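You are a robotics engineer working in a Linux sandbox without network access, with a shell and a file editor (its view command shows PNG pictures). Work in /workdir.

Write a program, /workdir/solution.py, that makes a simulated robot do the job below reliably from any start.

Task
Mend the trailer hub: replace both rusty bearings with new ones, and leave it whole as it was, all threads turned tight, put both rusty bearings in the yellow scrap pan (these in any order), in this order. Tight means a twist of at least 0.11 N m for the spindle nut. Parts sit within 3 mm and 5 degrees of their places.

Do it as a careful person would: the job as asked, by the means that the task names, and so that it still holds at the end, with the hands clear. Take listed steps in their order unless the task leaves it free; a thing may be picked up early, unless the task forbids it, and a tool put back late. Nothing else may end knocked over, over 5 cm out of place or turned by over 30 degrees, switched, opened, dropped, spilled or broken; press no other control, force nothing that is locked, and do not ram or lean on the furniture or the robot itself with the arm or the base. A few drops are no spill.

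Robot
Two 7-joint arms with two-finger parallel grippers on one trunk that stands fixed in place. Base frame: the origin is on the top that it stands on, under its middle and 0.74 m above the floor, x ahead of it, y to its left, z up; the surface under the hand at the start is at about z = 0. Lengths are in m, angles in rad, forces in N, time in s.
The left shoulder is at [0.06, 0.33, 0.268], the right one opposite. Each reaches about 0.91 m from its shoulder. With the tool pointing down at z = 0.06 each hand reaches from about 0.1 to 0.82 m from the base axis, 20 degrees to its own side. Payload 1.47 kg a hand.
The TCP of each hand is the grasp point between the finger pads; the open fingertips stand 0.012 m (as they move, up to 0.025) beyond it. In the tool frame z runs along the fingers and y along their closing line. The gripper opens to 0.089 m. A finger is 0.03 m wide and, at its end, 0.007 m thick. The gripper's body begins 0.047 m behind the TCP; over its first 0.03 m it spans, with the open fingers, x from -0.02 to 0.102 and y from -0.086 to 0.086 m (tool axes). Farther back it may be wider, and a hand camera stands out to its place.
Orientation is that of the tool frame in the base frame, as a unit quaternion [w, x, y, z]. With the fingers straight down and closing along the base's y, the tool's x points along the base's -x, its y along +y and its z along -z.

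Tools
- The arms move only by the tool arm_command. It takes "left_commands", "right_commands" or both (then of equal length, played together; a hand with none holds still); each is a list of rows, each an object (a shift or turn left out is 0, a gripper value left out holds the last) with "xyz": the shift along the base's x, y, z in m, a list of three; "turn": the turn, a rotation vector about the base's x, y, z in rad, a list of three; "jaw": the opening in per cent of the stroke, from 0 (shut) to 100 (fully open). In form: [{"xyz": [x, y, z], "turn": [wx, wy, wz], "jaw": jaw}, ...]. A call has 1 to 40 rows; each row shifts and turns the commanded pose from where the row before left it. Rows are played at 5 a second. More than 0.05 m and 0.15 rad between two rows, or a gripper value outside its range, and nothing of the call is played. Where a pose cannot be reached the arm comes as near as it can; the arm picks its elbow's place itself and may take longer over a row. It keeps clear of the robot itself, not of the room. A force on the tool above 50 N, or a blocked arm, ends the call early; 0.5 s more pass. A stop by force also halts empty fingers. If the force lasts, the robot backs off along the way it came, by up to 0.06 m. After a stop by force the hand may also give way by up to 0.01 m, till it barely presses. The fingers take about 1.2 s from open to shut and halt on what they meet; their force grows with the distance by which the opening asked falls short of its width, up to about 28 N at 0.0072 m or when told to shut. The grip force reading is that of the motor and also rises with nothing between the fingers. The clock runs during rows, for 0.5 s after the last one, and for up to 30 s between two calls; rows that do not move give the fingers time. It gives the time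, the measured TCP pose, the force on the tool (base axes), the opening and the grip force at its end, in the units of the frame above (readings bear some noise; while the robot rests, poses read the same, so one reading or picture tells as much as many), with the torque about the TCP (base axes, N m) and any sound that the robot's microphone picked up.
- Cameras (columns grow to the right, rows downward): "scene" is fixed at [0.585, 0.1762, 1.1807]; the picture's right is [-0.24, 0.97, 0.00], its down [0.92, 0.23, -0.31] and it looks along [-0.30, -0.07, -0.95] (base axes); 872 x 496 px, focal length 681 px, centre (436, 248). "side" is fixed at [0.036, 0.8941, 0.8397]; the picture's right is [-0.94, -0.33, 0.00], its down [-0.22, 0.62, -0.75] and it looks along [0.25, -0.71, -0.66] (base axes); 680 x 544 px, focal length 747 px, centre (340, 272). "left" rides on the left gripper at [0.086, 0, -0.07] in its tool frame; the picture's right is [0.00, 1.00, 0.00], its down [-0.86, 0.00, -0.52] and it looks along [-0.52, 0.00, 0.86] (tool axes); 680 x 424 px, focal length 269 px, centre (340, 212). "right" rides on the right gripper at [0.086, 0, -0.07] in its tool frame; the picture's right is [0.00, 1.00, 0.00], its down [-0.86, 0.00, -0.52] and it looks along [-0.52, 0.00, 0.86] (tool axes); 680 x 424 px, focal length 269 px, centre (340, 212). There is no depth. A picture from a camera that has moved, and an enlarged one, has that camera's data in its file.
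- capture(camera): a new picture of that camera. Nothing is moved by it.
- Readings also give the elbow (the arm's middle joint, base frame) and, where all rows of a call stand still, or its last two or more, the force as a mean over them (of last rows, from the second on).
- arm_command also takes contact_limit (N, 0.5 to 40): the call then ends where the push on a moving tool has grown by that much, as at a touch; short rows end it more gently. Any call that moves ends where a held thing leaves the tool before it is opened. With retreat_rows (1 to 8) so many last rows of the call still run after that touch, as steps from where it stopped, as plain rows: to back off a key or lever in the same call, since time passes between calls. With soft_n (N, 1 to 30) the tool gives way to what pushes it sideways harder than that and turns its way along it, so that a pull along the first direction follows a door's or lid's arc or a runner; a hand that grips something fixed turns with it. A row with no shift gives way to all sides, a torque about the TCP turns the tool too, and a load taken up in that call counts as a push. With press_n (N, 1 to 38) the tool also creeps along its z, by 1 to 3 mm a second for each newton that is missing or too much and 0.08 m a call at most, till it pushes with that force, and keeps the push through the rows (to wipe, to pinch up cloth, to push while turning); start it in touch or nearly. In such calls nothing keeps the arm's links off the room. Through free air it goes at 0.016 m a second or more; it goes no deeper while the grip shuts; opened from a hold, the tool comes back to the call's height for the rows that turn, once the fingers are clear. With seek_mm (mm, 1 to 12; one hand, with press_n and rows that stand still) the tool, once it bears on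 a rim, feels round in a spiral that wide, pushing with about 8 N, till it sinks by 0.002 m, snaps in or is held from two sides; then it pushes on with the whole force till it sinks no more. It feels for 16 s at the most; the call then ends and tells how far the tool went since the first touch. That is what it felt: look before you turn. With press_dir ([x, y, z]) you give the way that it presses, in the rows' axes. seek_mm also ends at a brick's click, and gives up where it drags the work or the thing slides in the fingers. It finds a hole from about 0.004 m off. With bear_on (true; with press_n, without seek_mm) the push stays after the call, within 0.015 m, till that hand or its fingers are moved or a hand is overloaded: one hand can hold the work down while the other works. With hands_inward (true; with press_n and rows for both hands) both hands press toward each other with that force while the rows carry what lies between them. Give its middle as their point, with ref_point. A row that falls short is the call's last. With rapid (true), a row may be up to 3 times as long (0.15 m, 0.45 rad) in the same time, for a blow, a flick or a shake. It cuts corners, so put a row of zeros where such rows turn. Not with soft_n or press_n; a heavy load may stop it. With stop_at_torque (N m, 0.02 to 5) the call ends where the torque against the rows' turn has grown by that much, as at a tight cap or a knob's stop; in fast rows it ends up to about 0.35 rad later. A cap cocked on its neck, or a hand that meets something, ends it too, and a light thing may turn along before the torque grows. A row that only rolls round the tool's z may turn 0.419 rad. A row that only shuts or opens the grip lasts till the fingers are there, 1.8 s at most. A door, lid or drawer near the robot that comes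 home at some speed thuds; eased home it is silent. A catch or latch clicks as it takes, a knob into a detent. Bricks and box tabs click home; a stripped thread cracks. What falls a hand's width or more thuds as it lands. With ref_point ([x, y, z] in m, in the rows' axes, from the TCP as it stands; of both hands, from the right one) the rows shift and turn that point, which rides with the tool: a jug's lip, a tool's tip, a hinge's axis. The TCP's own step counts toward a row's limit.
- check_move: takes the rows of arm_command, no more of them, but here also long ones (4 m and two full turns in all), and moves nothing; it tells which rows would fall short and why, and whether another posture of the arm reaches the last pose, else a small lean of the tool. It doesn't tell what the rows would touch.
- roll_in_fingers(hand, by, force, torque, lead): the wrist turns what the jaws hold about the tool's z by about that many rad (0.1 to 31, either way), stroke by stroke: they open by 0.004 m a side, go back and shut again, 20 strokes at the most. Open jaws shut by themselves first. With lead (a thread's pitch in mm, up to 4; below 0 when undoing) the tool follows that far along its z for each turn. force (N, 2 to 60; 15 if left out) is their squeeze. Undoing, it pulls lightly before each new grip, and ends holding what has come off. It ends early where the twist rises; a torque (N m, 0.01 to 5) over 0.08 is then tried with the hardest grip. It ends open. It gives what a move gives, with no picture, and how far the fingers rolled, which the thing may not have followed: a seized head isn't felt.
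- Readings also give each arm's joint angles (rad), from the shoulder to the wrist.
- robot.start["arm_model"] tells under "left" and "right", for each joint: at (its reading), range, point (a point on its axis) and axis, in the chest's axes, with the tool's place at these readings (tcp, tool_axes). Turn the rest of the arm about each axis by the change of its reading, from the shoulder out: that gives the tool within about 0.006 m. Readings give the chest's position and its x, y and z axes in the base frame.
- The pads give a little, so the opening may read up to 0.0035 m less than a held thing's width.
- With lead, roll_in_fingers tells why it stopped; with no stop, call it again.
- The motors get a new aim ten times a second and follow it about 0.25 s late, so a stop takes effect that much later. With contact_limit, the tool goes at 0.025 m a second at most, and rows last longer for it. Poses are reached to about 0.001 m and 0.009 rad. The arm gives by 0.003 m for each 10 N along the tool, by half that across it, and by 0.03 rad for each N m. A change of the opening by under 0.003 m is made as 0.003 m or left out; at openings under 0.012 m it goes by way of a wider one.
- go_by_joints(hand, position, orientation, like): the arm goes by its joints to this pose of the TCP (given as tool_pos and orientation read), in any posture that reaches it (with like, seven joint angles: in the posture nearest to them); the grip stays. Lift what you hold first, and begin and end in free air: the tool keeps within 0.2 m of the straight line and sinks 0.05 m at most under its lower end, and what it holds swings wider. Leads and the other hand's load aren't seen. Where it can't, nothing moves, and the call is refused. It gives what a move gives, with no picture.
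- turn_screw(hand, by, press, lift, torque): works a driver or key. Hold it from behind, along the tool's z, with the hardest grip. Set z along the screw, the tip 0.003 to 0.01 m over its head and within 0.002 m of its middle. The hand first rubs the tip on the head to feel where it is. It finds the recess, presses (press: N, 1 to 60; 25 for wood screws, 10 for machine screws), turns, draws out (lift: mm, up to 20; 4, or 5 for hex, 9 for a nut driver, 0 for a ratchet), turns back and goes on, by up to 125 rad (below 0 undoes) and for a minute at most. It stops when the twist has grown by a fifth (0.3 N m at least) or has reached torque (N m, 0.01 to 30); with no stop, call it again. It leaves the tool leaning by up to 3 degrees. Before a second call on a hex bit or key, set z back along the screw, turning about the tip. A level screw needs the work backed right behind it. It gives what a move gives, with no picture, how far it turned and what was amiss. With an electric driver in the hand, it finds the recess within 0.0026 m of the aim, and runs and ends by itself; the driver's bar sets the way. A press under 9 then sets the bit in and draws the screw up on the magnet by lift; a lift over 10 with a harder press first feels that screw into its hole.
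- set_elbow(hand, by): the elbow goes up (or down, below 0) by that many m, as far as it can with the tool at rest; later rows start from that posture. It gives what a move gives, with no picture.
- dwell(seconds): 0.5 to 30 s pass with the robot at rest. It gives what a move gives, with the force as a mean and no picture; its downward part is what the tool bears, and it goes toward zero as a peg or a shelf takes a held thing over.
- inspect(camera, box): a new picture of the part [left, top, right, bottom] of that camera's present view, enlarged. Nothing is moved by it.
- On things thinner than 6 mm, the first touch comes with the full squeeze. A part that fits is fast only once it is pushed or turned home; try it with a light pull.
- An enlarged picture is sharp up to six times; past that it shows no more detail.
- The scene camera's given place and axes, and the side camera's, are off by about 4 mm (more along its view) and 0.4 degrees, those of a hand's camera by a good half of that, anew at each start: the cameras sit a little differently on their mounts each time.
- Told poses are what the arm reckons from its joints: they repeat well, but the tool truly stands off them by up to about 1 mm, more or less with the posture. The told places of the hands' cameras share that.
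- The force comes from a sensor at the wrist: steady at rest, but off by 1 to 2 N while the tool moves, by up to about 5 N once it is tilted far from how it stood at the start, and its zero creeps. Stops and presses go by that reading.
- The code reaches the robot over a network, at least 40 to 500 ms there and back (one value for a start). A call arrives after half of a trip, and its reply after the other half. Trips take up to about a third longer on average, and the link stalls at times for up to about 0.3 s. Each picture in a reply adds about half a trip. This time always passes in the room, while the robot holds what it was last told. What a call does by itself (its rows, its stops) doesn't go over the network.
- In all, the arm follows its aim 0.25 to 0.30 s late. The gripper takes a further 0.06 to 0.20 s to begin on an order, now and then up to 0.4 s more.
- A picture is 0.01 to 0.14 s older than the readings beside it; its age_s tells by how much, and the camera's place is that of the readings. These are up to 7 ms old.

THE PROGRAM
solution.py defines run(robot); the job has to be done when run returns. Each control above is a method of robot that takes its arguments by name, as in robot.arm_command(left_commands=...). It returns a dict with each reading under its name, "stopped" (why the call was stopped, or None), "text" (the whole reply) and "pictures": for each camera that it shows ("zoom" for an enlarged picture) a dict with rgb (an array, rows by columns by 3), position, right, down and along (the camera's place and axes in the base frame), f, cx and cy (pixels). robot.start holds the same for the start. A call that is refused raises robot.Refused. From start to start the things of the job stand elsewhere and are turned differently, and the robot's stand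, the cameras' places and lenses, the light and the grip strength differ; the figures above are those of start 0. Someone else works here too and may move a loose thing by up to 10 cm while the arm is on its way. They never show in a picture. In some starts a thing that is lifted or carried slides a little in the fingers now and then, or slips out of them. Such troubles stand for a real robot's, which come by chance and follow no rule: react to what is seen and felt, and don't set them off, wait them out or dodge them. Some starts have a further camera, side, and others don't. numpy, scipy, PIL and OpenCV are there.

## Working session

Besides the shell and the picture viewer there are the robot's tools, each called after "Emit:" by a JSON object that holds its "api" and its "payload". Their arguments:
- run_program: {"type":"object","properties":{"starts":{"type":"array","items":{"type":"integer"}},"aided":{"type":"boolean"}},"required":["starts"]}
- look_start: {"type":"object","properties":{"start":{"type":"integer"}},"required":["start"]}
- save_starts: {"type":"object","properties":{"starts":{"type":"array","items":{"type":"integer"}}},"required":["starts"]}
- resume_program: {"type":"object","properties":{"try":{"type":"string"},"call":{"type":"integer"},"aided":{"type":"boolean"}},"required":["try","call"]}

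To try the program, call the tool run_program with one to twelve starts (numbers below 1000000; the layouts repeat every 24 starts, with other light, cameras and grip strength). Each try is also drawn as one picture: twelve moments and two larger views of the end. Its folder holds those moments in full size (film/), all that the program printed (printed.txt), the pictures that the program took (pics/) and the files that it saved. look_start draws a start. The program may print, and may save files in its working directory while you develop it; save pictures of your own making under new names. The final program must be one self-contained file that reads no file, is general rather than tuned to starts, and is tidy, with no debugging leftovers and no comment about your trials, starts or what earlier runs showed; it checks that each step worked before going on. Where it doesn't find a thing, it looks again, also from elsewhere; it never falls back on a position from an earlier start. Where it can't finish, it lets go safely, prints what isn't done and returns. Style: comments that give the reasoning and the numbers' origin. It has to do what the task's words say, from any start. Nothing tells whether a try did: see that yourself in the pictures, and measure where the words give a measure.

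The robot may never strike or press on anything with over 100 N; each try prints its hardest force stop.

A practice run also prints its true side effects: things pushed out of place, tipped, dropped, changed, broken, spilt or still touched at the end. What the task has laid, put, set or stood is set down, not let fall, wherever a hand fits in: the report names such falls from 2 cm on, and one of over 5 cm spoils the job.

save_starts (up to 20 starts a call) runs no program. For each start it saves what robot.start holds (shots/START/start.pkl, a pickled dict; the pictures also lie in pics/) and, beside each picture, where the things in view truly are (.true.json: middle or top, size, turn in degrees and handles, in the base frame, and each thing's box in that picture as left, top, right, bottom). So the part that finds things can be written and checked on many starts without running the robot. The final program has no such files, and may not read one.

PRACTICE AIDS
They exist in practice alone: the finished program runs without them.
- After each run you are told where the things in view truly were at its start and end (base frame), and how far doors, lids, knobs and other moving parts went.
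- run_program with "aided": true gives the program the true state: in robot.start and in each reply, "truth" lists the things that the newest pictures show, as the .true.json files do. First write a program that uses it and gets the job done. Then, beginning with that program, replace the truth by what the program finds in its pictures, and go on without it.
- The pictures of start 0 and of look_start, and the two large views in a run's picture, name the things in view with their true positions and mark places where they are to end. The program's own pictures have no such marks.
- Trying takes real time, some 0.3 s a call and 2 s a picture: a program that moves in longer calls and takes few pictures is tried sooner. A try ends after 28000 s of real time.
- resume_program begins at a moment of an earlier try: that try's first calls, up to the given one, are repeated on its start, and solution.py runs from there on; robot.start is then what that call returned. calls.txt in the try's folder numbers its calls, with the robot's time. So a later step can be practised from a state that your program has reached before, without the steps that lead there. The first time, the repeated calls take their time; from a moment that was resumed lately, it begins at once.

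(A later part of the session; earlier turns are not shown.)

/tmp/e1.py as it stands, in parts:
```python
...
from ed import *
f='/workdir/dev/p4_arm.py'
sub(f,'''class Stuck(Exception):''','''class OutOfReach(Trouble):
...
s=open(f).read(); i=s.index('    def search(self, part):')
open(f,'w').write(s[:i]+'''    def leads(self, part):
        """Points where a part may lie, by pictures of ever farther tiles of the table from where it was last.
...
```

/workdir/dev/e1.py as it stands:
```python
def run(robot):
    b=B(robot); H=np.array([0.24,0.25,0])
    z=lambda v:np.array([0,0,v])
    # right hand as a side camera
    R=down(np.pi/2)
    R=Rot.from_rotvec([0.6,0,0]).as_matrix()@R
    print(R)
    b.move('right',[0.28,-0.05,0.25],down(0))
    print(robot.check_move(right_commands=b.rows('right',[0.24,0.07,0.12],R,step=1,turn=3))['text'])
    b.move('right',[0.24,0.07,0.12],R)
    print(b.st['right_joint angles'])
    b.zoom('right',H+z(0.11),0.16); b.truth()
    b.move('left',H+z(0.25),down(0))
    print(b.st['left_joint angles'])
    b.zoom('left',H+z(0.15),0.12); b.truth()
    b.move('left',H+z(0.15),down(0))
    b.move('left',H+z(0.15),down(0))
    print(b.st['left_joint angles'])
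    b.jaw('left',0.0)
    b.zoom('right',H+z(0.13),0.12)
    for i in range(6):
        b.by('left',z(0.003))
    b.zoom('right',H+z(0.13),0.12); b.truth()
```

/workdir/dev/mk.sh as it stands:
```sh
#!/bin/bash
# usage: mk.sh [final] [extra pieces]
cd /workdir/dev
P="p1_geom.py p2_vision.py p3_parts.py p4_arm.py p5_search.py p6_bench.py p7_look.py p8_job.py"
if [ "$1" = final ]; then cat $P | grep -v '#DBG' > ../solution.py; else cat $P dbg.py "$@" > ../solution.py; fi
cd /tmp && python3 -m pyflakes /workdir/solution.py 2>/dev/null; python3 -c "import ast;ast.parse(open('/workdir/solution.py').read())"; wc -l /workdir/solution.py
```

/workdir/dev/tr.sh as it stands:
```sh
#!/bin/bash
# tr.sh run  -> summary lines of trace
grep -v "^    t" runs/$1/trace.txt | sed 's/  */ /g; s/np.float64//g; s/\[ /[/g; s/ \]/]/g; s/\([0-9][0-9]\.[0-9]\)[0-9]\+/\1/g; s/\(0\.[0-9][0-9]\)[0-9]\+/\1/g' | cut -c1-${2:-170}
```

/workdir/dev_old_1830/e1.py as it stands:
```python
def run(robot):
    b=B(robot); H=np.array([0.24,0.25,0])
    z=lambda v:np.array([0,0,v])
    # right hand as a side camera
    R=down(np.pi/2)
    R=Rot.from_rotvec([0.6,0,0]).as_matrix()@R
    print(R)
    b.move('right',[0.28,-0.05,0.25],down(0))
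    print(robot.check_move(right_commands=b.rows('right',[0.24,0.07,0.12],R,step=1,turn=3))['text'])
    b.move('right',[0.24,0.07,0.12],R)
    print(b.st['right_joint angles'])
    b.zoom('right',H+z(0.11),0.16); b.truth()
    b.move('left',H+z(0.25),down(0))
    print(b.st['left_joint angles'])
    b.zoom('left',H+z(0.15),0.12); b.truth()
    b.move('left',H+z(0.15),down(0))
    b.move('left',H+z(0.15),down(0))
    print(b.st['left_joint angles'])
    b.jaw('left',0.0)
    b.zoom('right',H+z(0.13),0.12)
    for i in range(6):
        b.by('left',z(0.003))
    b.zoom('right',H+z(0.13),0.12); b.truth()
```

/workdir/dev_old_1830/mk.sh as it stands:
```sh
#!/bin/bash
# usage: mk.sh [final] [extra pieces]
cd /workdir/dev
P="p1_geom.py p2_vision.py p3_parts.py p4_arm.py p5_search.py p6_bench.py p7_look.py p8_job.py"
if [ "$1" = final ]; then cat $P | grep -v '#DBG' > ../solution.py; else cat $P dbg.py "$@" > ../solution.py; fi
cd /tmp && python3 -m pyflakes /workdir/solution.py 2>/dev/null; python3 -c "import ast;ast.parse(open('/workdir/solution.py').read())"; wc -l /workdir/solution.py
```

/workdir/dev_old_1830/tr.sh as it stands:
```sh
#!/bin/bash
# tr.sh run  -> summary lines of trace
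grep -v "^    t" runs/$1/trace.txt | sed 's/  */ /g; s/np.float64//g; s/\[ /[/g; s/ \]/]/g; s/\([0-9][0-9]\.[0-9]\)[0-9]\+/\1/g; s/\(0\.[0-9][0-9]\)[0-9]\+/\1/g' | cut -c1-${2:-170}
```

```bash
cd /workdir/dev; cat p8*.py
```

```text
# ---------------------------------------------------------------- handling parts

class Handler(Surveyor):
    """Picks parts up and puts them down."""

    def grips(self, part, pose, styles):
        return [part.grip_pose(pose, yaw, *style) for yaw in part.grip_yaws(pose) for style in styles]

    def any_grips(self, part):
        """Options for gripping a loose part: best a deep grip from which it can be stood upright on the table."""
        options = []
        corners = np.array([(x, 0, tip_reach(part.width)) for x in (-15 * MM, 15 * MM)])
        outline = thinned(part.shape.surface, 600)
        for lean, along, back in itertools.product((0, -0.4, 0.4, 0.78), (0, -6, 6, -11, 11), (12, 9, 6, 3, 1.3)):
            for tool in self.grips(part, part.pose, [(lean, along, back)]):
                hold = tool.inverse() @ part.pose
                final_lean, tilt = part.uprighting(hold)
                up = tool_axes(0, final_lean)[2]
                drop = max((hold.to_world(outline) @ up).min() - (corners @ up).min() + 1 * MM, 0)
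                options.append((3 * tilt + 0.08 * (12 - back) + 0.04 * abs(along) + 300 * drop, tool))
        return options

    def room_test(self, part):
        """A test of whether the hand has room around a part, shut on it and open, with 4 mm beside and 1 mm under it."""
        bench = self.bench
        own = [SPINDLE, *bench.stack] if part in bench.stack else []   # the grips on the spindle fit by design
        shut, wide = hand_points(part.width), hand_points(part.opening)
        around, with_part = bench.relief(4 * MM, part, *own), bench.relief(4 * MM, *own)
        return lambda tool: min(around.gap(tool.to_world(shut)), with_part.gap(tool.to_world(wide))) > 1 * MM

    def hovering(self, tool, part):
        """A pose raised until the fingertips are 8 mm above a part."""
        top = part.pose.to_world(part.shape.surface)[:, 2].max()
        return tool.raised(top + 8 * MM - tool.to_world(hand_points(part.opening))[:, 2].min())

    def take(self, part, arms, options):
        """Grip a part in the best of the ways given, and tell by which arm; None if there is no room or reach."""
        choice = self.choose(arms, options, self.room_test(part))
        if choice is None:
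            return None
        arm, tool = choice
        hold = tool.inverse() @ part.pose
        self.go(arm, self.hovering(tool, part).raised(15 * MM))
        arm.set_jaws(part.opening)
        if part in self.bench.loose:
            self.confirm(arm, part)
            tool = part.pose @ hold.inverse()
        self.come_to(arm, self.hovering(tool, part))
        if arm.shift(tool.p - arm.pose.p, 3 * MM, contact_limit=6):
            raise Trouble(f"the fingers met something beside the {part.name}")
        self.shut_on(arm, part)
        if part in self.bench.loose:
            self.bench.loose.remove(part)
        return arm

    def come_to(self, arm, goal):
        """The last few centimetres to a pose, guarded."""
        if arm.play(rows_through([arm.pose, goal], 5 * MM) + STILL, contact_limit=8):
            raise Trouble(f"the {arm.name} hand met something")
        arm.settle(goal)

    def shut_on(self, arm, part):
        """Shut the fingers, and let the hand follow if the part is not quite between them."""
        arm.zero = arm.rest()
        arm.set_jaws(0)
        arm.rest()
        # The pads give by up to 3.5 mm, and the nut is 4.6 mm wider over its corners.
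        if not -4.5 * MM < arm.width - part.width < 5 * MM:
            arm.set_jaws(part.opening)
            raise Trouble(f"the fingers did not shut on the {part.name}")
        arm.ease(arm.zero, (1, 1, 0))
        arm.held, arm.hold = part, arm.pose.inverse() @ part.pose
        arm.hold.p[1] = 0

    def let_go(self, arm):
        part, arm.held = arm.held, None
        arm.set_jaws(part.opening)
        rise = self.hovering(arm.pose, part).p[2] + 15 * MM - arm.pose.p[2]
        if arm.shift(rise * UP, 5 * MM, contact_limit=8):
            raise Trouble(f"the fingers catch on the {part.name}")

    def set_down(self, arm, places, wanted=lambda pose: True):
        """Stand the held part on the best of some places (cost, point) by touch, and see that it stays there."""
        part = arm.held
        lean = part.uprighting(arm.hold)[0]
        lowest = (arm.cloud() @ tool_axes(0, lean)[2]).min()
        options = []
        for (cost, point), yaw in itertools.product(places, heading(arm.pose) + np.arange(12) * np.pi / 6):
            R = tool_axes(yaw, lean)
            tool = Pose(np.r_[(point - R @ arm.hold.p)[:2], point[2] - lowest], R)
            options.append((cost + np.linalg.norm(tool.p - arm.pose.p) + 0.1 * abs(wrap(yaw - heading(arm.pose))), tool))

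        def standing(tool):
            load = tool @ arm.hold
            return level_pose(np.r_[load.p[:2], tool.p[2] + lowest - part.shape.foot], part.right_way_up(load).yaw)

        has_room = self.room_test(part)
        choice = self.choose([arm], options, lambda tool: has_room(tool.raised(1.1 * MM)) and wanted(standing(tool)))
        if choice is None:
            raise Trouble(f"there is no room to put the {part.name} down")
        tool = choice[1]
        self.go(arm, tool.raised(15 * MM))
        zero = arm.rest()
        if not arm.sink(tool.p[2] - 10 * MM, zero) or arm.pose.p[2] > tool.p[2] + 12 * MM:
            self.bench.blocked.append(arm.pose.p)
            raise Trouble(f"the {part.name} does not come to stand where it should")
        arm.ease(zero + 1.5 * UP)
        part.pose = standing(Pose(np.r_[arm.pose.p[:2], tool.p[2]], arm.pose.R))
        self.bench.loose.append(part)
        self.let_go(arm)
        self.confirm(arm, part)

    def parking_places(self, part, taker):
        """Places on the board as (cost, point), best where the taker reaches them easily.

        The hub body needs much room, so its place is kept free while it is still on the spindle.
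        """
        reserved = [(point, HUB.radius) for hub in self.bench.stack if hub.shape is HUB and hub is not part
                    for _, point in self.parking_places(hub, self.fitter)[:1]]
        places = [(cost + taker.strain(Pose(point, tool_axes(taker.unwound(point))))
                   + np.linalg.norm(point - self.bench.stand.p), point)
                  for cost, point in self.bench.parking_places(part, reserved)]
        return sorted(places, key=lambda place: place[0])

    def lay_aside(self, arm, taker, style):
        """Park the held part on the board, where another arm, or the same, can later take it in a given style."""
        part = arm.held
        has_room = self.room_test(part)
        self.set_down(arm, self.parking_places(part, taker), lambda pose: any(
            taker.strain(tool) < 2 and has_room(tool) for tool in self.grips(part, pose, [style])))

    def fetch(self, part, arm, style):
        """Get a loose part into a hand in a given style; one that lies askew or out of reach is first parked anew."""
        for _ in range(4):
            if part not in self.bench.loose:
                self.search(part)
            if part.pose.tilt < 0.01 and self.take(part, [arm], [(0, t) for t in self.grips(part, part.pose, [style])]):
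                return
            helper = self.take(part, self.arms, self.any_grips(part))
            if helper is None:
                raise Trouble(f"no hand gets at the {part.name}")
            self.lay_aside(helper, arm, style)
        raise Trouble(f"the {part.name} does not come to lie flat")

    def check_hold(self, arm):
        """Measure how the part sits in the fingers: it can slide along the pads, but stays midway between them."""
        part, pose = arm.held, arm.load
        view = arm.look(pose.p, 2.4 * part.shape.radius + 0.012)
        slides, aside = np.arange(-10, 11) * MM, np.arange(-2, 3) * MM
        shifts = np.array(list(itertools.product(slides, aside, slides))) @ arm.pose.R.T
        pose = pose.moved(shifts[np.argmax(scan(view, part.shape, pose, shifts, 0.6 * MM))])
        pose = fit([view], part.shape, pose, part.spread(2 * MM, 2 * MM, 0), windows=(1.2, 0.8, 0.4, 0.2), axes=pose.R)
        score = match([view], part.shape, pose)
        log("HOLD", part.name, ((arm.pose.inverse() @ pose).p - arm.hold.p) * 1000, round(score, 2), "tilt", round(turn_of(fit([view], part.shape, pose, part.spread(2 * MM, 2 * MM, 0.1), windows=(.8, .4, .2), axes=pose.R).R @ pose.R.T) @ arm.pose.R[:, 1], 3), "at", pose.p * 1000)  #DBG
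        spy(self.robot, arm.name)  #DBG
        if score < 0.25:
            raise Trouble(f"the {part.name} has turned in the fingers")
        arm.hold = arm.pose.inverse() @ pose


# ---------------------------------------------------------------- the job

PITCH = 2 * MM / (2 * np.pi)    # the nut's travel per radian


class Mechanic(Handler):
    """Strips the hub, builds it up with the new bearings, and scraps the old ones."""

    def __init__(self, robot):
        super().__init__(robot)
        self.old_stack = hub_parts("rusty")
        self.new_stack = [new if new.shape is BEARING else old for old, new in zip(self.old_stack, hub_parts("new"))]
        self.rusty = [part for part in self.old_stack if part.shape is BEARING]

    def steps(self):
        """The job in its order, as (what is to be done, how)."""
        yield "finding the hub, the board and the pan", lambda: self.survey(self.old_stack)
        for part in self.new_stack:
            if part.shape is BEARING:
                yield f"finding the {part.name}", functools.partial(self.search, part)
        for part in reversed(self.old_stack):
            yield f"taking the {part.name} off", functools.partial(self.strip, part)
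        for part in self.new_stack:
            yield f"fitting the {part.name}", functools.partial(self.mount, part)
        for part in self.rusty:
            yield f"putting the {part.name} in the pan", functools.partial(self.scrap, part)
        yield "drawing the hands back", lambda: self.park(*self.arms)

    def next_taker(self, part):
        """Which arm will take a parked part next, and in which style."""
        if part in self.rusty:
            return self.nearest_arm(self.bench.fixtures[PAN].p), (0, 0, 6)
        return self.fitter, part.grip

    def take_on_spindle(self, part):
        if not self.take(part, [self.fitter], [(0, tool) for tool in self.grips(part, part.pose, [part.grip])]):
            raise Trouble(f"the hand does not get at the {part.name}")

    def strip(self, part):
        bench, arm = self.bench, self.fitter
        if part not in bench.stack:
            if part not in bench.loose:
                self.search(part)
            return
        self.locate_stand()
        self.take_on_spindle(part)
        if part.shape is CAP:
            self.pull_cap(arm)
        if part.shape is NUT:
            self.unscrew(arm)
        self.lift_off(arm)
        if part.shape is CAP:
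            # The told poses err by up to 1 mm as the wrist rolls, and so does the calibration. What the fingers
            # hold is truly midway between them, which sets the camera right along their closing line.
            self.check_hold(arm)
            arm.mount.error[0] -= arm.hold.p[1]
            arm.hold.p[1] = 0
        self.lay_aside(arm, *self.next_taker(part))

    def lift_off(self, arm):
        """Draw the held part straight up off the spindle, giving way sideways where it rubs."""
        part = arm.held
        for _ in range(5):
            # The limit leaves room for the heaviest part's weight, the hub body's 4 N.
            if not arm.shift((SPINDLE.top + 8 * MM - part.shape.foot - arm.load.p[2]) * UP, 4 * MM, contact_limit=10):
                self.bench.stack.remove(part)
                return
            arm.rest()
            arm.ease(arm.zero, (1, 1, 0))
        raise Trouble(f"the {part.name} sticks on the spindle")

    def pull_cap(self, arm):
        """Pull in short steps, so that the force grows by some 4 N at a time, until the cap gives."""
        start = arm.pose.p[2]
        for _ in range(16):
            pull = (arm.zero - arm.probe(-1.5 * MM))[2]
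            log("PULL", round(pull, 1), round((arm.pose.p[2] - start) * 1000, 1))  #DBG
            if pull < 3 and arm.pose.p[2] - start > 4 * MM:
                return
            if pull > 44:
                break
        raise Trouble("the dust cap does not come off")

    def regrip_nut(self, arm, nut, winding, firmly):
        """Take the nut's flats anew with the last joint near an angle, firmly or with 1.5 mm of play like a spanner.

        A firm grip that is 1 mm off the axis drags the stand as it turns, so the free run is made with play.
        """
        def line_up():
            tool = min(self.grips(nut, nut.pose, [nut.grip]), key=lambda tool: abs(arm.winding(tool) - winding))
            arm.play(roll_rows(arm.winding(tool) - arm.winding(arm.pose), 0.35) + STILL)
            arm.settle(tool)

        arm.held = None
        arm.set_jaws(nut.opening)
        line_up()
        if firmly:
            self.measure_stand(arm.look(nut.pose.p, 0.07))
            line_up()
            self.shut_on(arm, nut)
        else:
            arm.set_jaws(nut.width + 1.5 * MM)

    def turn_nut(self, arm, nut, angle, step, limit):
        """Turn the nut, above 0 to undo it, following its thread; tell whether a torque over the limit stopped it."""
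        before = arm.winding(arm.pose)
        stopped = arm.play(roll_rows(angle, step, PITCH * angle) + STILL * 3, stop_at_torque=limit)
        turned = arm.winding(arm.pose) - before
        if arm.held:
            arm.ease(arm.zero, (1, 1, 0))
        else:
            turned -= np.clip(turned, -0.17, 0.17)   # the play lets the nut lag by some 10 degrees
        height = np.clip(nut.pose.p[2] + PITCH * turned, nut.seat, nut.seat + nut.lead_in)
        nut.pose = level_pose(np.r_[nut.pose.p[:2], height], nut.pose.yaw + turned)
        log("TURNED", round(turned, 2), round(height * 1000, 1), stopped, arm.force - arm.zero, arm.torque[2])  #DBG
        return stopped

    def on_thread(self, arm):
        """Try the firmly held nut with a light pull: 3 mm make some 6 N on its thread, and else lift it."""
        pull = (arm.zero - arm.probe(-3 * MM))[2]
        log("ON THREAD?", pull)  #DBG
        if pull > 2.5:
            arm.ease(arm.zero)
        return pull > 2.5

    def unscrew(self, arm):
        nut = arm.held
        if nut.pose.p[2] < nut.seat + 2 * MM and self.turn_nut(arm, nut, np.pi / 3, 0.1, 1.0):
            raise Trouble("the spindle nut does not break loose")
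        # The thread is four turns long, which makes nine strokes.
        for _ in range(16):
            if nut.pose.p[2] > nut.seat + nut.lead_in - 0.3 * MM:
                if not arm.held:
                    self.regrip_nut(arm, nut, 0.0, firmly=True)
                if not self.on_thread(arm):
                    return
            self.regrip_nut(arm, nut, -np.pi / 2, firmly=False)
            self.turn_nut(arm, nut, np.pi, 0.25, 0.3)
        raise Trouble("the spindle nut does not come off its thread")

    def start_thread(self, arm, nut):
        """Turn the nut by a third of a turn, gripped firmly and lightly pressed, until it holds against a pull."""
        for _ in range(5):
            for _ in range(2):
                self.turn_nut(arm, nut, -np.pi / 3, 0.1, 0.12)
            arm.ease(arm.zero)
            if self.on_thread(arm):
                return
            arm.sink(arm.pose.p[2] - 8 * MM, arm.zero)
            self.regrip_nut(arm, nut, np.pi / 3, firmly=True)
            arm.probe(1.5 * MM)
        raise Trouble("the spindle nut does not take its thread")

    def screw_on(self, arm):
        """Run the nut down with play, and turn it home slowly with a firm grip."""
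        nut, firmly = arm.held, False
        if nut.pose.p[2] > nut.seat + nut.lead_in - 2 * MM:
            self.start_thread(arm, nut)
        for _ in range(30):
            self.regrip_nut(arm, nut, np.pi / 6 if firmly else np.pi / 2, firmly)
            if not firmly:
                firmly = self.turn_nut(arm, nut, -np.pi, 0.15, 0.08) or nut.pose.p[2] < nut.seat + 0.1 * MM
            elif self.turn_nut(arm, nut, -np.pi / 3, 0.025, 0.12) and self.tighten(arm, nut):
                return
            else:
                firmly = nut.pose.p[2] < nut.seat + 1.2 * MM
        raise Trouble("the spindle nut does not come tight")

    def tighten(self, arm, nut):
        """Creep up to a twist of 0.2 N m, read at rest: safely over the 0.11 asked, and about what the nut had."""
        for _ in range(12):
            arm.play(roll_rows(-0.015, 0.02) + STILL * 3)
            log("TIGHTEN", arm.torque[2], arm.force - arm.zero, round(heading(arm.pose), 3))  #DBG
            if arm.torque[2] > 0.2:
                return True
        return False

    def press_cap(self, arm):
        cap = arm.held
        for _ in range(24):
            push = (arm.probe(1 * MM) - arm.zero)
            log("PRESS", push, round((arm.load.p[2] - cap.seat) * 1000, 1))  #DBG
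            if push[2] > 40 or push[2] > 15 and arm.load.p[2] < cap.seat + 0.5 * MM:
                break
        cap.pose = level_pose(np.r_[cap.pose.p[:2], cap.seat], cap.pose.yaw)
        arm.ease(arm.zero)

    def put_on(self, arm):
        """Carry the held part over the spindle and line it up, the hub body turned as it was."""
        bench, part = self.bench, arm.held
        above = bench.stand.p + (SPINDLE.top + (7 if part.shape is CAP else 0) * MM - part.shape.foot) * UP
        turns = np.arange(0, 2 * np.pi - 0.01, np.pi / 2 if part.shape is HUB else np.pi / 12)
        yaws = (bench.fixtures[PLATE].yaw if part.shape is HUB else arm.load.yaw) + turns
        options = [(float(part.shape is HUB and by > 0), level_pose(above + 15 * MM * UP, yaw) @ arm.hold.inverse())
                   for by, yaw in zip(turns, yaws)]
        relief, cloud = bench.relief(4 * MM, SPINDLE, *bench.stack), arm.cloud()
        sinking = above[2] + 15 * MM - part.seat
        choice = self.choose([arm], options, lambda tool: relief.gap(tool.to_world(cloud)) > sinking)
        if choice is None:
            raise Trouble("the hand does not get over the spindle")
        self.go(*choice)
        self.check_hold(arm)
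        if part.grip[0]:
            # A leaning wrist stands a little differently off its told pose, so the spindle is measured anew.
            view, held = arm.look(bench.stand.p + 0.135 * UP, 0.085), [(part.shape, arm.load)]
            pose = fit([view], bench.assembly(), bench.stand, [1 * MM, 1 * MM, 0.3 * MM, 0.003, 0.003, 0], held)
            above[:2] = pose.to_world(0.14 * UP)[:2]
        self.come_to(arm, level_pose(above + 4 * MM * UP, arm.load.yaw) @ arm.hold.inverse())

    def insert(self, arm):
        """Let the held part down the spindle until it bears, which it has to do at its seat or its lead-in."""
        bench, part = self.bench, arm.held
        height, arm.zero = part.seat + part.lead_in, arm.rest()
        bears = arm.sink(arm.pose.p[2] - arm.load.p[2] + height - 4 * MM, arm.zero)
        log("SANK", part.name, bears, round((arm.load.p[2] - part.seat) * 1000, 1))  #DBG
        if not bears or arm.load.p[2] > height + 1.5 * MM:
            raise Trouble(f"the {part.name} does not go down to its seat")
        part.pose = level_pose(bench.stand.p + height * UP, arm.load.yaw)
        bench.stack.append(part)

    def mount(self, part):
        bench, arm = self.bench, self.fitter
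        self.locate_stand()
        if part not in bench.stack:
            self.fetch(part, arm, part.grip)
            self.put_on(arm)
            self.insert(arm)
        elif part.lead_in:
            self.take_on_spindle(part)
        if part.shape is NUT:
            self.screw_on(arm)
        if part.shape is CAP:
            self.press_cap(arm)
        if arm.held:
            arm.ease(arm.zero + 1.5 * UP)
            self.let_go(arm)
        view = self.locate_stand()
        if match([view], *part.body, bench.bodies(part), 0.5 * MM) < 0.25 or part.pose.p[2] > part.seat + 1.6 * MM:
            raise Trouble(f"the {part.name} does not show on its seat")

    def scrap(self, part):
        bench = self.bench
        arm, style = self.next_taker(part)
        if not self.sees_pan(arm):
            self.find_fixtures(PAN)
            if not self.sees_pan(arm):
                raise Trouble("the pan is not where it seemed to be")
        if bench.in_pan(part):
            self.confirm(self.look_at(part.pose.p, 0.1, [arm])[0], part)
            return
        self.fetch(part, arm, style)
        if not self.sees_pan(arm):
            raise Trouble("the pan has been moved")
        self.set_down(arm, bench.pan_places())

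    def recover(self, trouble):
        """Bring both hands to rest, open and empty, with whatever they held put down."""
        bench = self.bench
        for arm in self.arms:
            part = arm.held
            if part is None:
                continue
            if isinstance(trouble, Slipped):
                part.pose, arm.held = arm.load, None
                bench.forget(part)
                arm.set_jaws(part.opening)
                spy(self.robot, "scene")  #DBG
                if np.linalg.norm((part.pose.p - bench.stand.p)[:2]) < 0.03:
                    self.look_on_spindle(part)
            elif part in bench.stack:
                self.let_go(arm)
            else:
                self.lay_aside(arm, *self.next_taker(part))
        if not isinstance(trouble, Slipped):
            self.review()

    def look_on_spindle(self, part):
        """See whether a part that slipped over the spindle has dropped onto it."""
        bench = self.bench
        view = self.locate_stand()
        score, pose = seating(view, part, bench.stand, bench.bodies())
        log("ON SPINDLE?", part.name, score)  #DBG
        if score > 0.35:
            part.pose = pose
            bench.stack.append(part)

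    def attempt(self, step):
        """Run a step, each of which starts from whatever state it finds, until it works; the last trouble is raised."""
        trouble = None
        for _ in range(TRIES):
            try:
                if trouble:
                    self.recover(trouble)
                return step()
            except (Trouble, self.robot.Refused) as caught:
                trouble = caught
                print(f"Trouble: {trouble}.")
                log("TROUBLE", trouble)  #DBG
                spy(self.robot, "scene")  #DBG
        raise Stuck(trouble)


def run(robot):
    mechanic = Mechanic(robot)
    steps = list(mechanic.steps())
    for index, (name, step) in enumerate(steps):
        try:
            log("STEP", name)  #DBG
            mechanic.attempt(step)
            spy(robot, "scene")  #DBG
        except Stuck as reason:
            print(f"Giving up: {reason}.")
            print("Not done:", "; ".join(name for name, _ in steps[index:]))
            return
    print("The hub is mended and both rusty bearings are in the pan.")
```

```bash
cd /workdir; cp /tmp/e1.py /tmp/e1b.py; sed -i "s#^f='/workdir/dev/#f='#; s#open(f)#open('/workdir/dev/'+f)#; s#open(f,'w')#open('/workdir/dev/'+f,'w')#" /tmp/e1b.py; python3 /tmp/e1b.py && dev/mk.sh && diff -r dev dev_old_1830 | head -20; grep -n "snapped" dev/p4_arm.py
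```

```text
1845 /workdir/solution.py
diff -r dev/p4_arm.py dev_old_1830/p4_arm.py
13,16d12
< class OutOfReach(Trouble):
<     """The arm does not get to a pose."""
< 
< 
50,51d45
<     # The points of the hand that stand out most: fingertips, knuckles, camera and plug.
<     OUTLINE = np.array([(0, 0, 12), (0, 80, -60), (0, -80, -60), (105, 0, -80), (-55, 0, -100)]) * MM
57,58d50
<         self.posts = np.array([self.foot, self.foot * [1, -1], (0, 0)])   # both arms' feet and the mast between them
<         self.snapped = False    # whether a snap has been heard since this was last cleared
73d64
<         self.snapped |= "snap" in reply["text"]
96c87
<                 raise OutOfReach(f"the {self.name} hand fell short of its place")
---
>                 raise Trouble(f"the {self.name} hand fell short of its place")
187,191c178
<         """How awkward a pose is, from 0.
58:        self.snapped = False    # whether a snap has been heard since this was last cleared
73:        self.snapped |= "snap" in reply["text"]
```

```bash
cd /workdir; ls runs | tail -30; for s in 29 34; do dev/tr.sh 027_start$s 220 | tail -45; echo ======; done
```

```text
024_start36
024_start37
024_start38
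024_start39
024_start41
024_start42
024_start44
024_start46
024_start47
025_start26
026_start25
026_start26
026_start27
026_start28
027_start1
027_start26
027_start27
027_start28
027_start29
027_start30
027_start34
027_start35
028_start35
029_start1
029_start35
030_start0
030_start35
031_start1
031_start26
031_start35
STAND [242.8 249.3] 0.45 [('spindle nut', (151.0), 0.21, 0.6)]
 TRUTH new blue bearing (0.24, 0.25, 0.07) -17.0 0
 TRUTH new blue bearing (0.24, 0.25, 0.12) 157.0 0
 TRUTH hub body (0.24, 0.25, 0.1) -92.0 0
 TRUTH thrust washer (0.24, 0.25, 0.14) -98.0 0
 TRUTH spindle nut (0.24, 0.25, 0.15) -77.0 0
 TRUTH axle stand (0.24, 0.25, 0.08) -90.0 0
 TRUTH hub board (0.28, 0.0, 0.00) -90.0 0
STEP fitting the dust cap
STAND [243.0 249.3] 0.47 [('spindle nut', (151.0), 0.21, 0.57)]
 CHOSE left [0.34 0.01 0.05] yaw 2.35 tilt 0.0 cost 0.0
CONFIRM dust cap [340.6 18.9 42.4] [0.57 -0.43 0.03] 0.68
 CHOSE left [0.24 0.24 0.21] yaw 2.62 tilt 0.0 cost 0.61
HOLD dust cap [0.04 0.25 0.50] 0.61 tilt 0.00 at [242.6 248.7 201.8]
 TRUTH dust cap (0.24, 0.25, 0.20) -72.0 0
SANK dust cap True 0.8
PRESS [-0.2 0. 4.6] 0.8
PRESS [-0.7 1.1 8.5] 0.6
PRESS [-2.1 1.8 11.1] 0.6
PRESS [-3.1 2.5 13.3] 0.6
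PRESS [-4.8 1. 15.2] 0.5
STAND [243.0 249.2] 0.48 [('dust cap', (145.0), 0.25, 0.59)]
 TRUTH hub body (0.24, 0.25, 0.1) -93.0 0
 TRUTH dust cap (0.24, 0.25, 0.14) -72.0 0
STEP putting the rusty inner bearing in the pan
 CHOSE right [0.54 -0.27 0.14] yaw 3.14 tilt 0.0 cost 0.5
PAN [538.6 -267.9 0.] -0.00 0.54
 CHOSE right [0.33 -0.18 0.04] yaw -2.62 tilt 0.0 cost 0.0
CONFIRM rusty inner bearing [337.8 -179.9 24.3] [-0.71 -0.27 0.75] 0.83
 CHOSE right [0.53 -0.26 0.14] yaw 3.14 tilt 0.0 cost 0.0
PAN [539.6 -267.9 0.] -0.00 0.44
 CHOSE right [0.54 -0.23 0.03] yaw -2.09 tilt 0.01 cost 0.3
CONFIRM rusty inner bearing [539.2 -236.9 13.6] [-0.24 0.31 0.63] 0.89
 TRUTH rusty bearing (0.54, -0.23, 0.01) -30.0 0
STEP putting the rusty outer bearing in the pan
 CHOSE right [0.54 -0.26 0.14] yaw 3.14 tilt 0.0 cost 0.0
PAN [538.8 -267.9 0.] -0.00 0.52
 CHOSE right [0.25 -0.18 0.04] yaw -2.62 tilt 0.0 cost 0.0
CONFIRM rusty outer bearing [256.7 -180.0 24.6] [-1.026 1.511 0.70] 0.87
 CHOSE right [0.53 -0.26 0.14] yaw 3.14 tilt 0.0 cost 0.0
PAN [539.3 -268.2 0.] -0.00 0.47
 CHOSE right [0.53 -0.29 0.03] yaw -2.09 tilt 0.0 cost 0.32
CONFIRM rusty outer bearing [538.5 -297.1 13.6] [-0.58 1.091 0.65] 0.86
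 TRUTH rusty bearing (0.54, -0.29, 0.01) -58.0 0
STEP drawing the hands back
======
PRESS [-1.6 0.4 7.2] 0.8
PRESS [-1. 0.5 8.8] 0.8
PRESS [-1.8 1.2 11.] 0.7
PRESS [-2.7 1.9 13.3] 0.7
PRESS [-4.4 2.3 16.5] 0.6
PRESS [-5.2 2.8 17.7] 0.5
PRESS [-5. 2.6 17.5] 0.4
STAND [238.4 251.6] 0.5 [('dust cap', (145.0), 0.26, 0.69)]
 TRUTH new blue bearing (0.24, 0.25, 0.12) -143.0 0
 TRUTH new blue bearing (0.24, 0.25, 0.07) 101.0 0
 TRUTH hub body (0.23, 0.25, 0.1) -92.0 0
 TRUTH thrust washer (0.24, 0.25, 0.14) -51.0 0
 TRUTH dust cap (0.23, 0.25, 0.14) -75.0 0
STEP putting the rusty inner bearing in the pan
 CHOSE right [0.54 -0.27 0.14] yaw 3.14 tilt 0.0 cost 0.5
PAN [540.9 -269.2 0.] 0.00 0.54
 CHOSE right [0.22 -0.08 0.04] yaw -2.1 tilt 0.0 cost 0.0
CONFIRM rusty inner bearing [222.6 -82.8 26.3] [1.941 -1.651 0.62] 0.9
 CHOSE right [0.54 -0.26 0.14] yaw 3.14 tilt 0.0 cost 0.0
TROUBLE the rusty inner bearing left the fingers
 TRUTH rusty bearing (0.22, -0.08, 0.02) -60.0 0
 CHOSE right [0.54 -0.26 0.14] yaw 3.14 tilt 0.0 cost 0.0
PAN [541.2 -269.1 0.] 0.00 0.55
 SIGHTING rusty inner bearing False [216.5 -89.6 33.0] 0.19 0.68
 CHOSE right [0.21 -0.09 0.11] yaw -2.09 tilt 0.0 cost 0.5
 CHOSE right [0.21 -0.09 0.11] yaw 2.62 tilt 0.0 cost 0.23
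EXAMINED rusty inner bearing [216.5 -89.6 33.0] [220.8 -88.2 26.6] tilt 0.00 score 0.8 rust 1.0
 CHOSE right [0.22 -0.08 0.04] yaw -2.1 tilt 0.0 cost 0.0
CONFIRM rusty inner bearing [220.7 -88.3 26.8] [-0.13 -0.12 0.14] 0.91
 CHOSE right [0.54 -0.26 0.14] yaw 3.14 tilt 0.0 cost 0.0
PAN [542.1 -269.2 0.] 0.00 0.42
 CHOSE right [0.54 -0.24 0.03] yaw -2.09 tilt 0.0 cost 0.29
CONFIRM rusty inner bearing [542.6 -239.9 13.4] [0.83 -0.77 0.44] 0.91
 TRUTH rusty bearing (0.54, -0.23, 0.01) -59.0 0
STEP putting the rusty outer bearing in the pan
 CHOSE right [0.54 -0.26 0.14] yaw 3.14 tilt 0.0 cost 0.0
PAN [541.7 -269.2 0.] -0.00 0.51
 CHOSE right [0.32 -0.06 0.04] yaw -2.36 tilt 0.0 cost 0.0
CONFIRM rusty outer bearing [323.1 -63.2 26.4] [1.891 -0.97 0.48] 0.91
 CHOSE right [0.54 -0.26 0.14] yaw 3.14 tilt 0.0 cost 0.0
PAN [542.0 -269.3 0.] 0.00 0.41
 CHOSE right [0.54 -0.29 0.03] yaw -2.09 tilt 0.0 cost 0.32
CONFIRM rusty outer bearing [542.1 -300.3 13.4] [0.79 -0.70 0.40] 0.89
 TRUTH rusty bearing (0.54, -0.3, 0.01) -75.0 0
STEP drawing the hands back
======
```

```bash
cd /workdir; for s in 1 26 27; do grep -n -B3 -A3 -i "snap" runs/027_start$s/trace.txt | cut -c1-330 | head -30; echo =====; done; ls runs/027_start29; cat runs/027_start29/printed.txt | tail; for d in runs/02[89]* runs/03*; do echo $d; tail -5 $d/printed.txt | cut -c1-250; done
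```

```text
948-PRESS [-2.2  2.6 12.3] 0.7
949-    t1624/2224 l n4 d[ 0.  0. -1.] w0.00   -> [240.6 249.6 156.9] hd2.87 F[-3.1  1.1 14.1] T0.01 w58.7 j[-0.  -1.1  0.4  3.   0.4  1.3 -0.2] ['hardest press of base, trunk or arm so far: 39 N', 'stops so far: 6, the hardest at 57 N']
950-PRESS [-2.8  1.2 13.9] 0.6
951:    t1626/2229 l n4 d[ 0.  0. -1.] w0.00   -> [240.4 250.  156. ] hd2.87 F[-6.2  3.7 15.9] T0.0 w58.7 j[-0.  -1.1  0.4  3.   0.4  1.3 -0.2] ['heard: snap', 'hardest press of base, trunk or arm so far: 39 N', 'stops so far: 6, the hardest at 57 N']
952-PRESS [-5.9  3.8 15.7] -0.3
953-    t1627/2233 l n4 d[-0.9  0.6  4.7] w0.00   -> [240.2 250.1 156. ] hd2.87 F[ 1.  -2.1  4.7] T0.0 w58.7 j[-0.  -1.1  0.4  3.   0.4  1.3 -0.2] ['hardest press of base, trunk or arm so far: 39 N', 'stops so far: 6, the hardest at 57 N']
954-    t1629/2238 l n4 d[ 0.2 -0.3  1.3] w0.00   -> [239.6 250.2 156.1] hd2.88 F[2.5 0.1 1.3] T-0.01 w58.7 j[-0.  -1.1  0.4  3.   0.4  1.3 -0.2] ['hardest press of base, trunk or arm so far: 39 N', 'stops so far: 6, the hardest at 57 N']
=====
859-PRESS [-2.1  1.5 11.6] 1.1
860-    t1358/2068 l n4 d[ 0.  0. -1.] w0.00   -> [240.4 250.  156.7] hd2.88 F[-3.6  1.1 13.6] T0.0 w58.9 j[ 1.1 -1.2 -0.6  3.  -0.6  1.4  0.7] 
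861-PRESS [-3.9  2.1 14.1] 1.0
862:    t1359/2073 l n4 d[ 0.  0. -1.] w0.00   -> [239.9 250.6 155.6] hd2.88 F[-5.3  2.1 14.6] T0.0 w58.9 j[ 1.1 -1.2 -0.6  3.  -0.6  1.4  0.7] ['heard: snap']
863-PRESS [-5.6  3.1 15.1] -0.1
864-    t1360/2077 l n4 d[-0.8  0.5  4.5] w0.00   -> [239.6 250.6 155.7] hd2.88 F[ 2.5 -0.8  2.8] T0.02 w58.9 j[ 1.1 -1.2 -0.6  3.  -0.6  1.4  0.7] 
865-    t1362/2082 l n4 d[0.3 0.  1. ] w0.00   -> [238.9 250.8 155.8] hd2.88 F[ 0.8 -1.1  0.2] T0.0 w58.9 j[ 1.1 -1.2 -0.6  3.  -0.6  1.4  0.7] 
=====
866-PRESS [-2.1 -0.4 10.4] 0.9
867-    t1430/1964 l n4 d[ 0.  0. -1.] w0.00   -> [243.2 349.3 156.8] hd-2.87 F[-3.2  0.1 13.2] T0.01 w58.5 j[-0.3 -1.1  0.2  3.   0.2  1.3 -0. ] 
868-PRESS [-3.4 -0.3 12.7] 0.7
869:    t1431/1970 l n4 d[ 0.  0. -1.] w0.00   -> [243.2 349.1 155.7] hd-2.87 F[-4.4  0.  14.1] T-0.01 w58.5 j[-0.3 -1.1  0.2  3.   0.2  1.3 -0. ] ['heard: snap']
870-PRESS [-4.6 -0.4 13.6] -0.4
871-    t1433/1975 l n4 d[ 0.  0. -1.] w0.00   -> [243.3 349.1 155.7] hd-2.87 F[-4.5  0.  15.8] T-0.01 w58.5 j[-0.3 -1.1  0.2  3.   0.2  1.3 -0. ] 
872-PRESS [-4.7 -0.4 15.3] -0.4
=====
calls.txt
film
film.png
pics
printed.txt
solution.py
trace.txt
Trouble: the spacer left the fingers.
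Trouble: the spacer left the fingers.
Trouble: the new outer bearing is not where it was.
The hub is mended and both rusty bearings are in the pan.
runs/028_start35
right_elbow: [0.0841, -0.3539, 0.564]
chest position: [-0.0002, -0.0, 0.268]
chest axes: [[1.0, -0.0002, 0.0], [0.0002, 1.0, -0.0004], [0.0, 0.0004, 1.0]]
stops so far: 1, the hardest at 93 N
stopped (left hand): the force on the tool passed its limit at 93 N (the readings are from after the stop); the commanded pose is now the measured one
runs/029_start1
the right hand fell short of its place
the right hand fell short of its place
the right hand fell short of its place
{'stopped': None, 'time': 0.0, 'left_tool_pos': [0.3434, 0.1884, 0.3661], 'left_orientation': [0.0, 0.0, 1.0, 0.0], 'left_wrist_force': [0.0, 0.0, -0.1], 'left_torque': [-0.01, 0.01, 0.0], 'left_grip_width': 0.0887, 'left_grasp_force': 0.2, 'left_joi
runs/029_start35
the right hand fell short of its place
the right hand fell short of its place
the right hand fell short of its place
{'stopped': None, 'time': 0.0, 'left_tool_pos': [0.2837, 0.6622, 0.3481], 'left_orientation': [0.0, 0.002, 1.0, -0.001], 'left_wrist_force': [-0.1, 0.0, 0.2], 'left_torque': [0.01, -0.01, 0.0], 'left_grip_width': 0.0888, 'left_grasp_force': 0.0, 'lef
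runs/030_start0
runs/030_start35
runs/031_start1
9 [ 0.7  0.7  0.7 -0.5] [ 0.2 -1.1  0.1  0.1] [ 0.3 -0.1  0.5  0.1] [ 0.2 -1.1  0.1  0.1] False
10 [ 0.9  0.8  0.6 -0.5] [ 0.3 -1.1  0.1  0.1] [ 0.4 -0.1  0.4  0.1] [ 0.3 -1.1  0.1  0.1] False
11 [ 0.5 -0.   0.7  0. ] [ 0.3 -1.1  0.1  0.1] [ 0.7  0.7  0.5 -0.3] [ 0.3 -1.1  0.1  0.1] False
12 [ 0.6  0.4  0.4 -0.2] [ 0.4 -1.1  0.   0. ] [ 0.5 -0.1  0.7  0.1] [ 0.4 -1.1  0.   0. ] False
13 [ 0.5 -0.1  0.2  0.1] [ 0.4 -1.1 -0.  -0. ] [ 0.8 -0.2  0.2  0.1] [ 0.4 -1.1 -0.  -0. ] False
runs/031_start26
9 [-1.  -1.   2.   0.9] [-0.2 -1.2  0.4  0.4] [-0.5 -0.3  1.3  0.5] [-0.2 -1.2  0.4  0.4] False
10 [-1.2 -1.   2.1  0.9] [-0.2 -1.2  0.4  0.4] [-0.4 -0.3  1.2  0.4] [-0.2 -1.2  0.4  0.4] False
11 [-0.4 -0.7  1.5  0.9] [-0.2 -1.2  0.4  0.4] [-1.4 -0.9  2.2  0.7] [-0.1 -1.2  0.4  0.4] False
12 [-1.2 -0.5  2.2  0.6] [-0.  -1.1  0.3  0.3] [-0.2 -0.5  1.4  0.7] [-0.  -1.1  0.3  0.3] False
13 [-0.1 -0.2  0.9  0.2] [ 0.  -1.1  0.3  0.3] [ 0.2 -0.3  0.8  0.3] [ 0.  -1.1  0.3  0.3] False
runs/031_start35
9 [-1.1 -0.9  2.1  0.8] [-0.1 -1.2  0.4  0.3] [-0.3 -0.2  1.1  0.3] [-0.1 -1.2  0.4  0.3] False
10 [-1.2 -0.9  2.2  0.8] [-0.1 -1.1  0.4  0.3] [-0.1 -0.2  1.   0.2] [-0.1 -1.1  0.4  0.3] False
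11 [-0.4 -0.4  1.5  0.6] [-0.1 -1.1  0.4  0.3] [ 0.5  0.8  0.9 -0.7] [-0.1 -1.1  0.4  0.3] False
12 [ 0.1  0.5  1.  -0.6] [-0.1 -1.1  0.4  0.3] [-0.2 -0.5  1.4  0.7] [-0.  -1.1  0.3  0.3] False
13 [-0.1 -0.2  0.9  0.2] [ 0.  -1.1  0.3  0.3] [ 0.2 -0.3  0.8  0.3] [ 0.  -1.1  0.3  0.3] False
```

```bash
cd /workdir; grep -h "heard" runs/02[4-7]*/trace.txt | sed 's/.*\[\x27/[/' | cut -c1-200 | sort | uniq -c | sort -rn | head -40
```

```text
      8 [heard: pop']
      2 [heard: snap']
      1 [heard: thud', 'stopped in row 9 (left hand): the held thing left the tool; the commanded pose is now the measured one']
      1 [heard: snap', 'hardest press of base, trunk or arm so far: 39 N', 'stops so far: 6, the hardest at 57 N']
      1 [heard: pop', 'stops so far: 3']
      1 [heard: pop', 'stops so far: 2, the hardest at 50 N']
```

```bash
cd /workdir; grep -h -B2 "^TROUBLE.*left the fingers" runs/02[3-7]*/trace.txt | grep -v "^--" | cut -c1-190 | grep -v "^TROUBLE" | tail -60; grep -n -B12 -A6 "ON SPINDLE" runs/027_start30/trace.txt | cut -c1-200
```

```text
    t490/670 l n22 d[  78.1 -314.6  -75.4] w-0.52   -> [317.9 -64.3 114.1] hd2.09 F[ 0.  -0.1  0.1] T0.0 w35.9 j[-0.8 -1.   1.6  2.1  1.1  1.3 -0.8] ['stops so far: 4']
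    t492/672 l n6 d[  1.2   0.9 -55.7] w0.00  [8] -> [319.7 -62.9  58. ] hd2.09 F[ 0.2 -0.1  0.3] T-0.01 w2.5 j[-0.9 -1.1  1.7  2.1  1.2  1.2 -0.8] ['stops so far: 4', 'stopped in row 6 (lef
  CHOSE left [0.24  0.251 0.204] yaw 2.88 tilt 0.0 cost 0.69
    t990/1196 l n31 d[-12.5 425.  160. ] w1.05   -> [ 252.5 -174.2  118.1] hd1.84 F[-0.5  0.2  0.6] T-0.01 w16.7 j[-1.1 -0.6  2.2  1.9  0.6  1.  -0.5] ['stops so far: 5, the hardest at 57 N'
  CHOSE left [0.36  0.238 0.054] yaw 2.61 tilt 0.0 cost 0.32
    t660/892 l n14 d[118.7 -10.5 -72.4] w-0.00   -> [306.6 243.6 149.3] hd2.62 F[ 0.3 -0.2  0.3] T-0.03 w0.0 j[ 0.3 -0.7  0.   2.9  0.   1.  -0.2] ['heard: thud', 'stopped in row 9 (left han
  CHOSE left [0.241 0.249 0.209] yaw 2.62 tilt 0.0 cost 0.66
    t952/1167 l n21 d[-109.9   90.9  160.2] w-0.00   -> [284.1 213.8 192.8] hd2.61 F[0.2 0.4 0. ] T-0.04 w0.0 j[ 0.  -0.8  0.4  2.8  0.3  1.2 -0.4] ['stopped in row 16 (left hand): the held 
  CHOSE left [0.341 0.156 0.042] yaw 2.83 tilt 0.0 cost 0.41
    t1139/1326 l n14 d[103.6 -94.1 -76.3] w-0.00   -> [258.2 232.1 202.1] hd2.83 F[-0.6 -0.2 -0.3] T0.03 w0.0 j[-0.2 -1.1  0.5  2.8  0.5  1.4 -0.3] ['stops so far: 2, the hardest at 50 N', '
  CHOSE left [0.24  0.259 0.2  ] yaw 1.32 tilt 0.78 cost 1.23
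    t811/1001 l n32 d[-16.6 432.  160.6] w-0.52   -> [ 255.9 -153.7  120.9] hd1.82 F[-2.  -1.3  0.5] T0.24 w0.0 j[-0.6 -0.5  1.9  2.4  2.1  0.4 -1.8] ['stops so far: 3, the hardest at 60 N',
  CHOSE right [ 0.541 -0.269  0.14 ] yaw 3.14 tilt 0.0 cost 0.0
    t1602/2209 r n25 d[ 318.2 -187.    95.4] w-1.04   -> [227.2 -84.8  87.8] hd-2.12 F[0.1 0.7 0.6] T0.01 w17.2 j[ 0.8 -0.3  0.2  2.8  0.1  0.6 -0.1] ['stops so far: 4, the hardest at 60 N',
568-  CHOSE left [0.341 0.156 0.042] yaw 2.83 tilt 0.0 cost 0.41
569-    t1139/1326 l n14 d[103.6 -94.1 -76.3] w-0.00   -> [258.2 232.1 202.1] hd2.83 F[-0.6 -0.2 -0.3] T0.03 w0.0 j[-0.2 -1.1  0.5  2.8  0.5  1.4 -0.3] ['stops so far: 2, the hardest at 50 N', 'stoppe
570-TROUBLE the spindle nut left the fingers
571-      TRUTH hub body (0.239, 0.249, 0.1) -90.0 0
572-      TRUTH thrust washer (0.239, 0.25, 0.14) -90.0 0
573-      TRUTH spindle nut (0.239, 0.25, 0.159) -49.0 0
574-      TRUTH rusty bearing (0.239, 0.25, 0.128) -90.0 0
575-      TRUTH axle stand (0.239, 0.25, 0.085) -90.0 0
576-    t1140/1328 l n1 d[0 0 0] w0.00 45.0  -> [258.3 232.2 201.9] hd2.83 F[-0.4 -0.3 -0.4] T0.03 w44.6 j[-0.2 -1.1  0.5  2.8  0.5  1.4 -0.3] ['stops so far: 2, the hardest at 50 N']
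577-    t1142/1329 l n5 d[-20.6  18.5   6.5] w-0.11   -> [237.7 250.3 209.1] hd2.72 F[-0.3  0.  -0.5] T0.03 w44.6 j[-0.2 -1.2  0.4  2.8  0.4  1.5 -0.4] ['stops so far: 2, the hardest at 50 N']
578-    t1143/1330 l n1 d[ 0.   0.4 -9.1] w0.00  [8] -> [237.5 251.2 199.9] hd2.72 F[-0.5 -0.2 -0.3] T0.02 w44.6 j[-0.1 -1.2  0.4  2.9  0.4  1.4 -0.4] ['stops so far: 2, the hardest at 50 N']
579-STAND [238.076 250.236] 0.42 [('washer', np.float64(140.0), -0.01, 0.43)]
580:ON SPINDLE? spindle nut 0.34980303
581-    t1152/1338 l n26 d[182.5 348.8 200.1] w0.42   -> [419.7 600.5 399.7] hd-3.14 F[-0.3 -0.3  0.2] T0.02 w44.6 j[-0.6 -0.1 -0.   1.6  0.   1.6 -0.6] ['stops so far: 2, the hardest at 50 N']
582-  SIGHTING spindle nut False [375.743 326.653  33.726] 1.21 0.39
583-  SIGHTING spindle nut False [287.812 317.486  44.015] 1.21 0.34
584-  SIGHTING spindle nut False [287.7   174.332  41.79 ] 1.83 0.3
585-  SIGHTING spindle nut False [287.684 174.331  41.795] 1.31 0.3
586-  SIGHTING spindle nut False [373.626 111.78   34.102] 1.53 0.29
```

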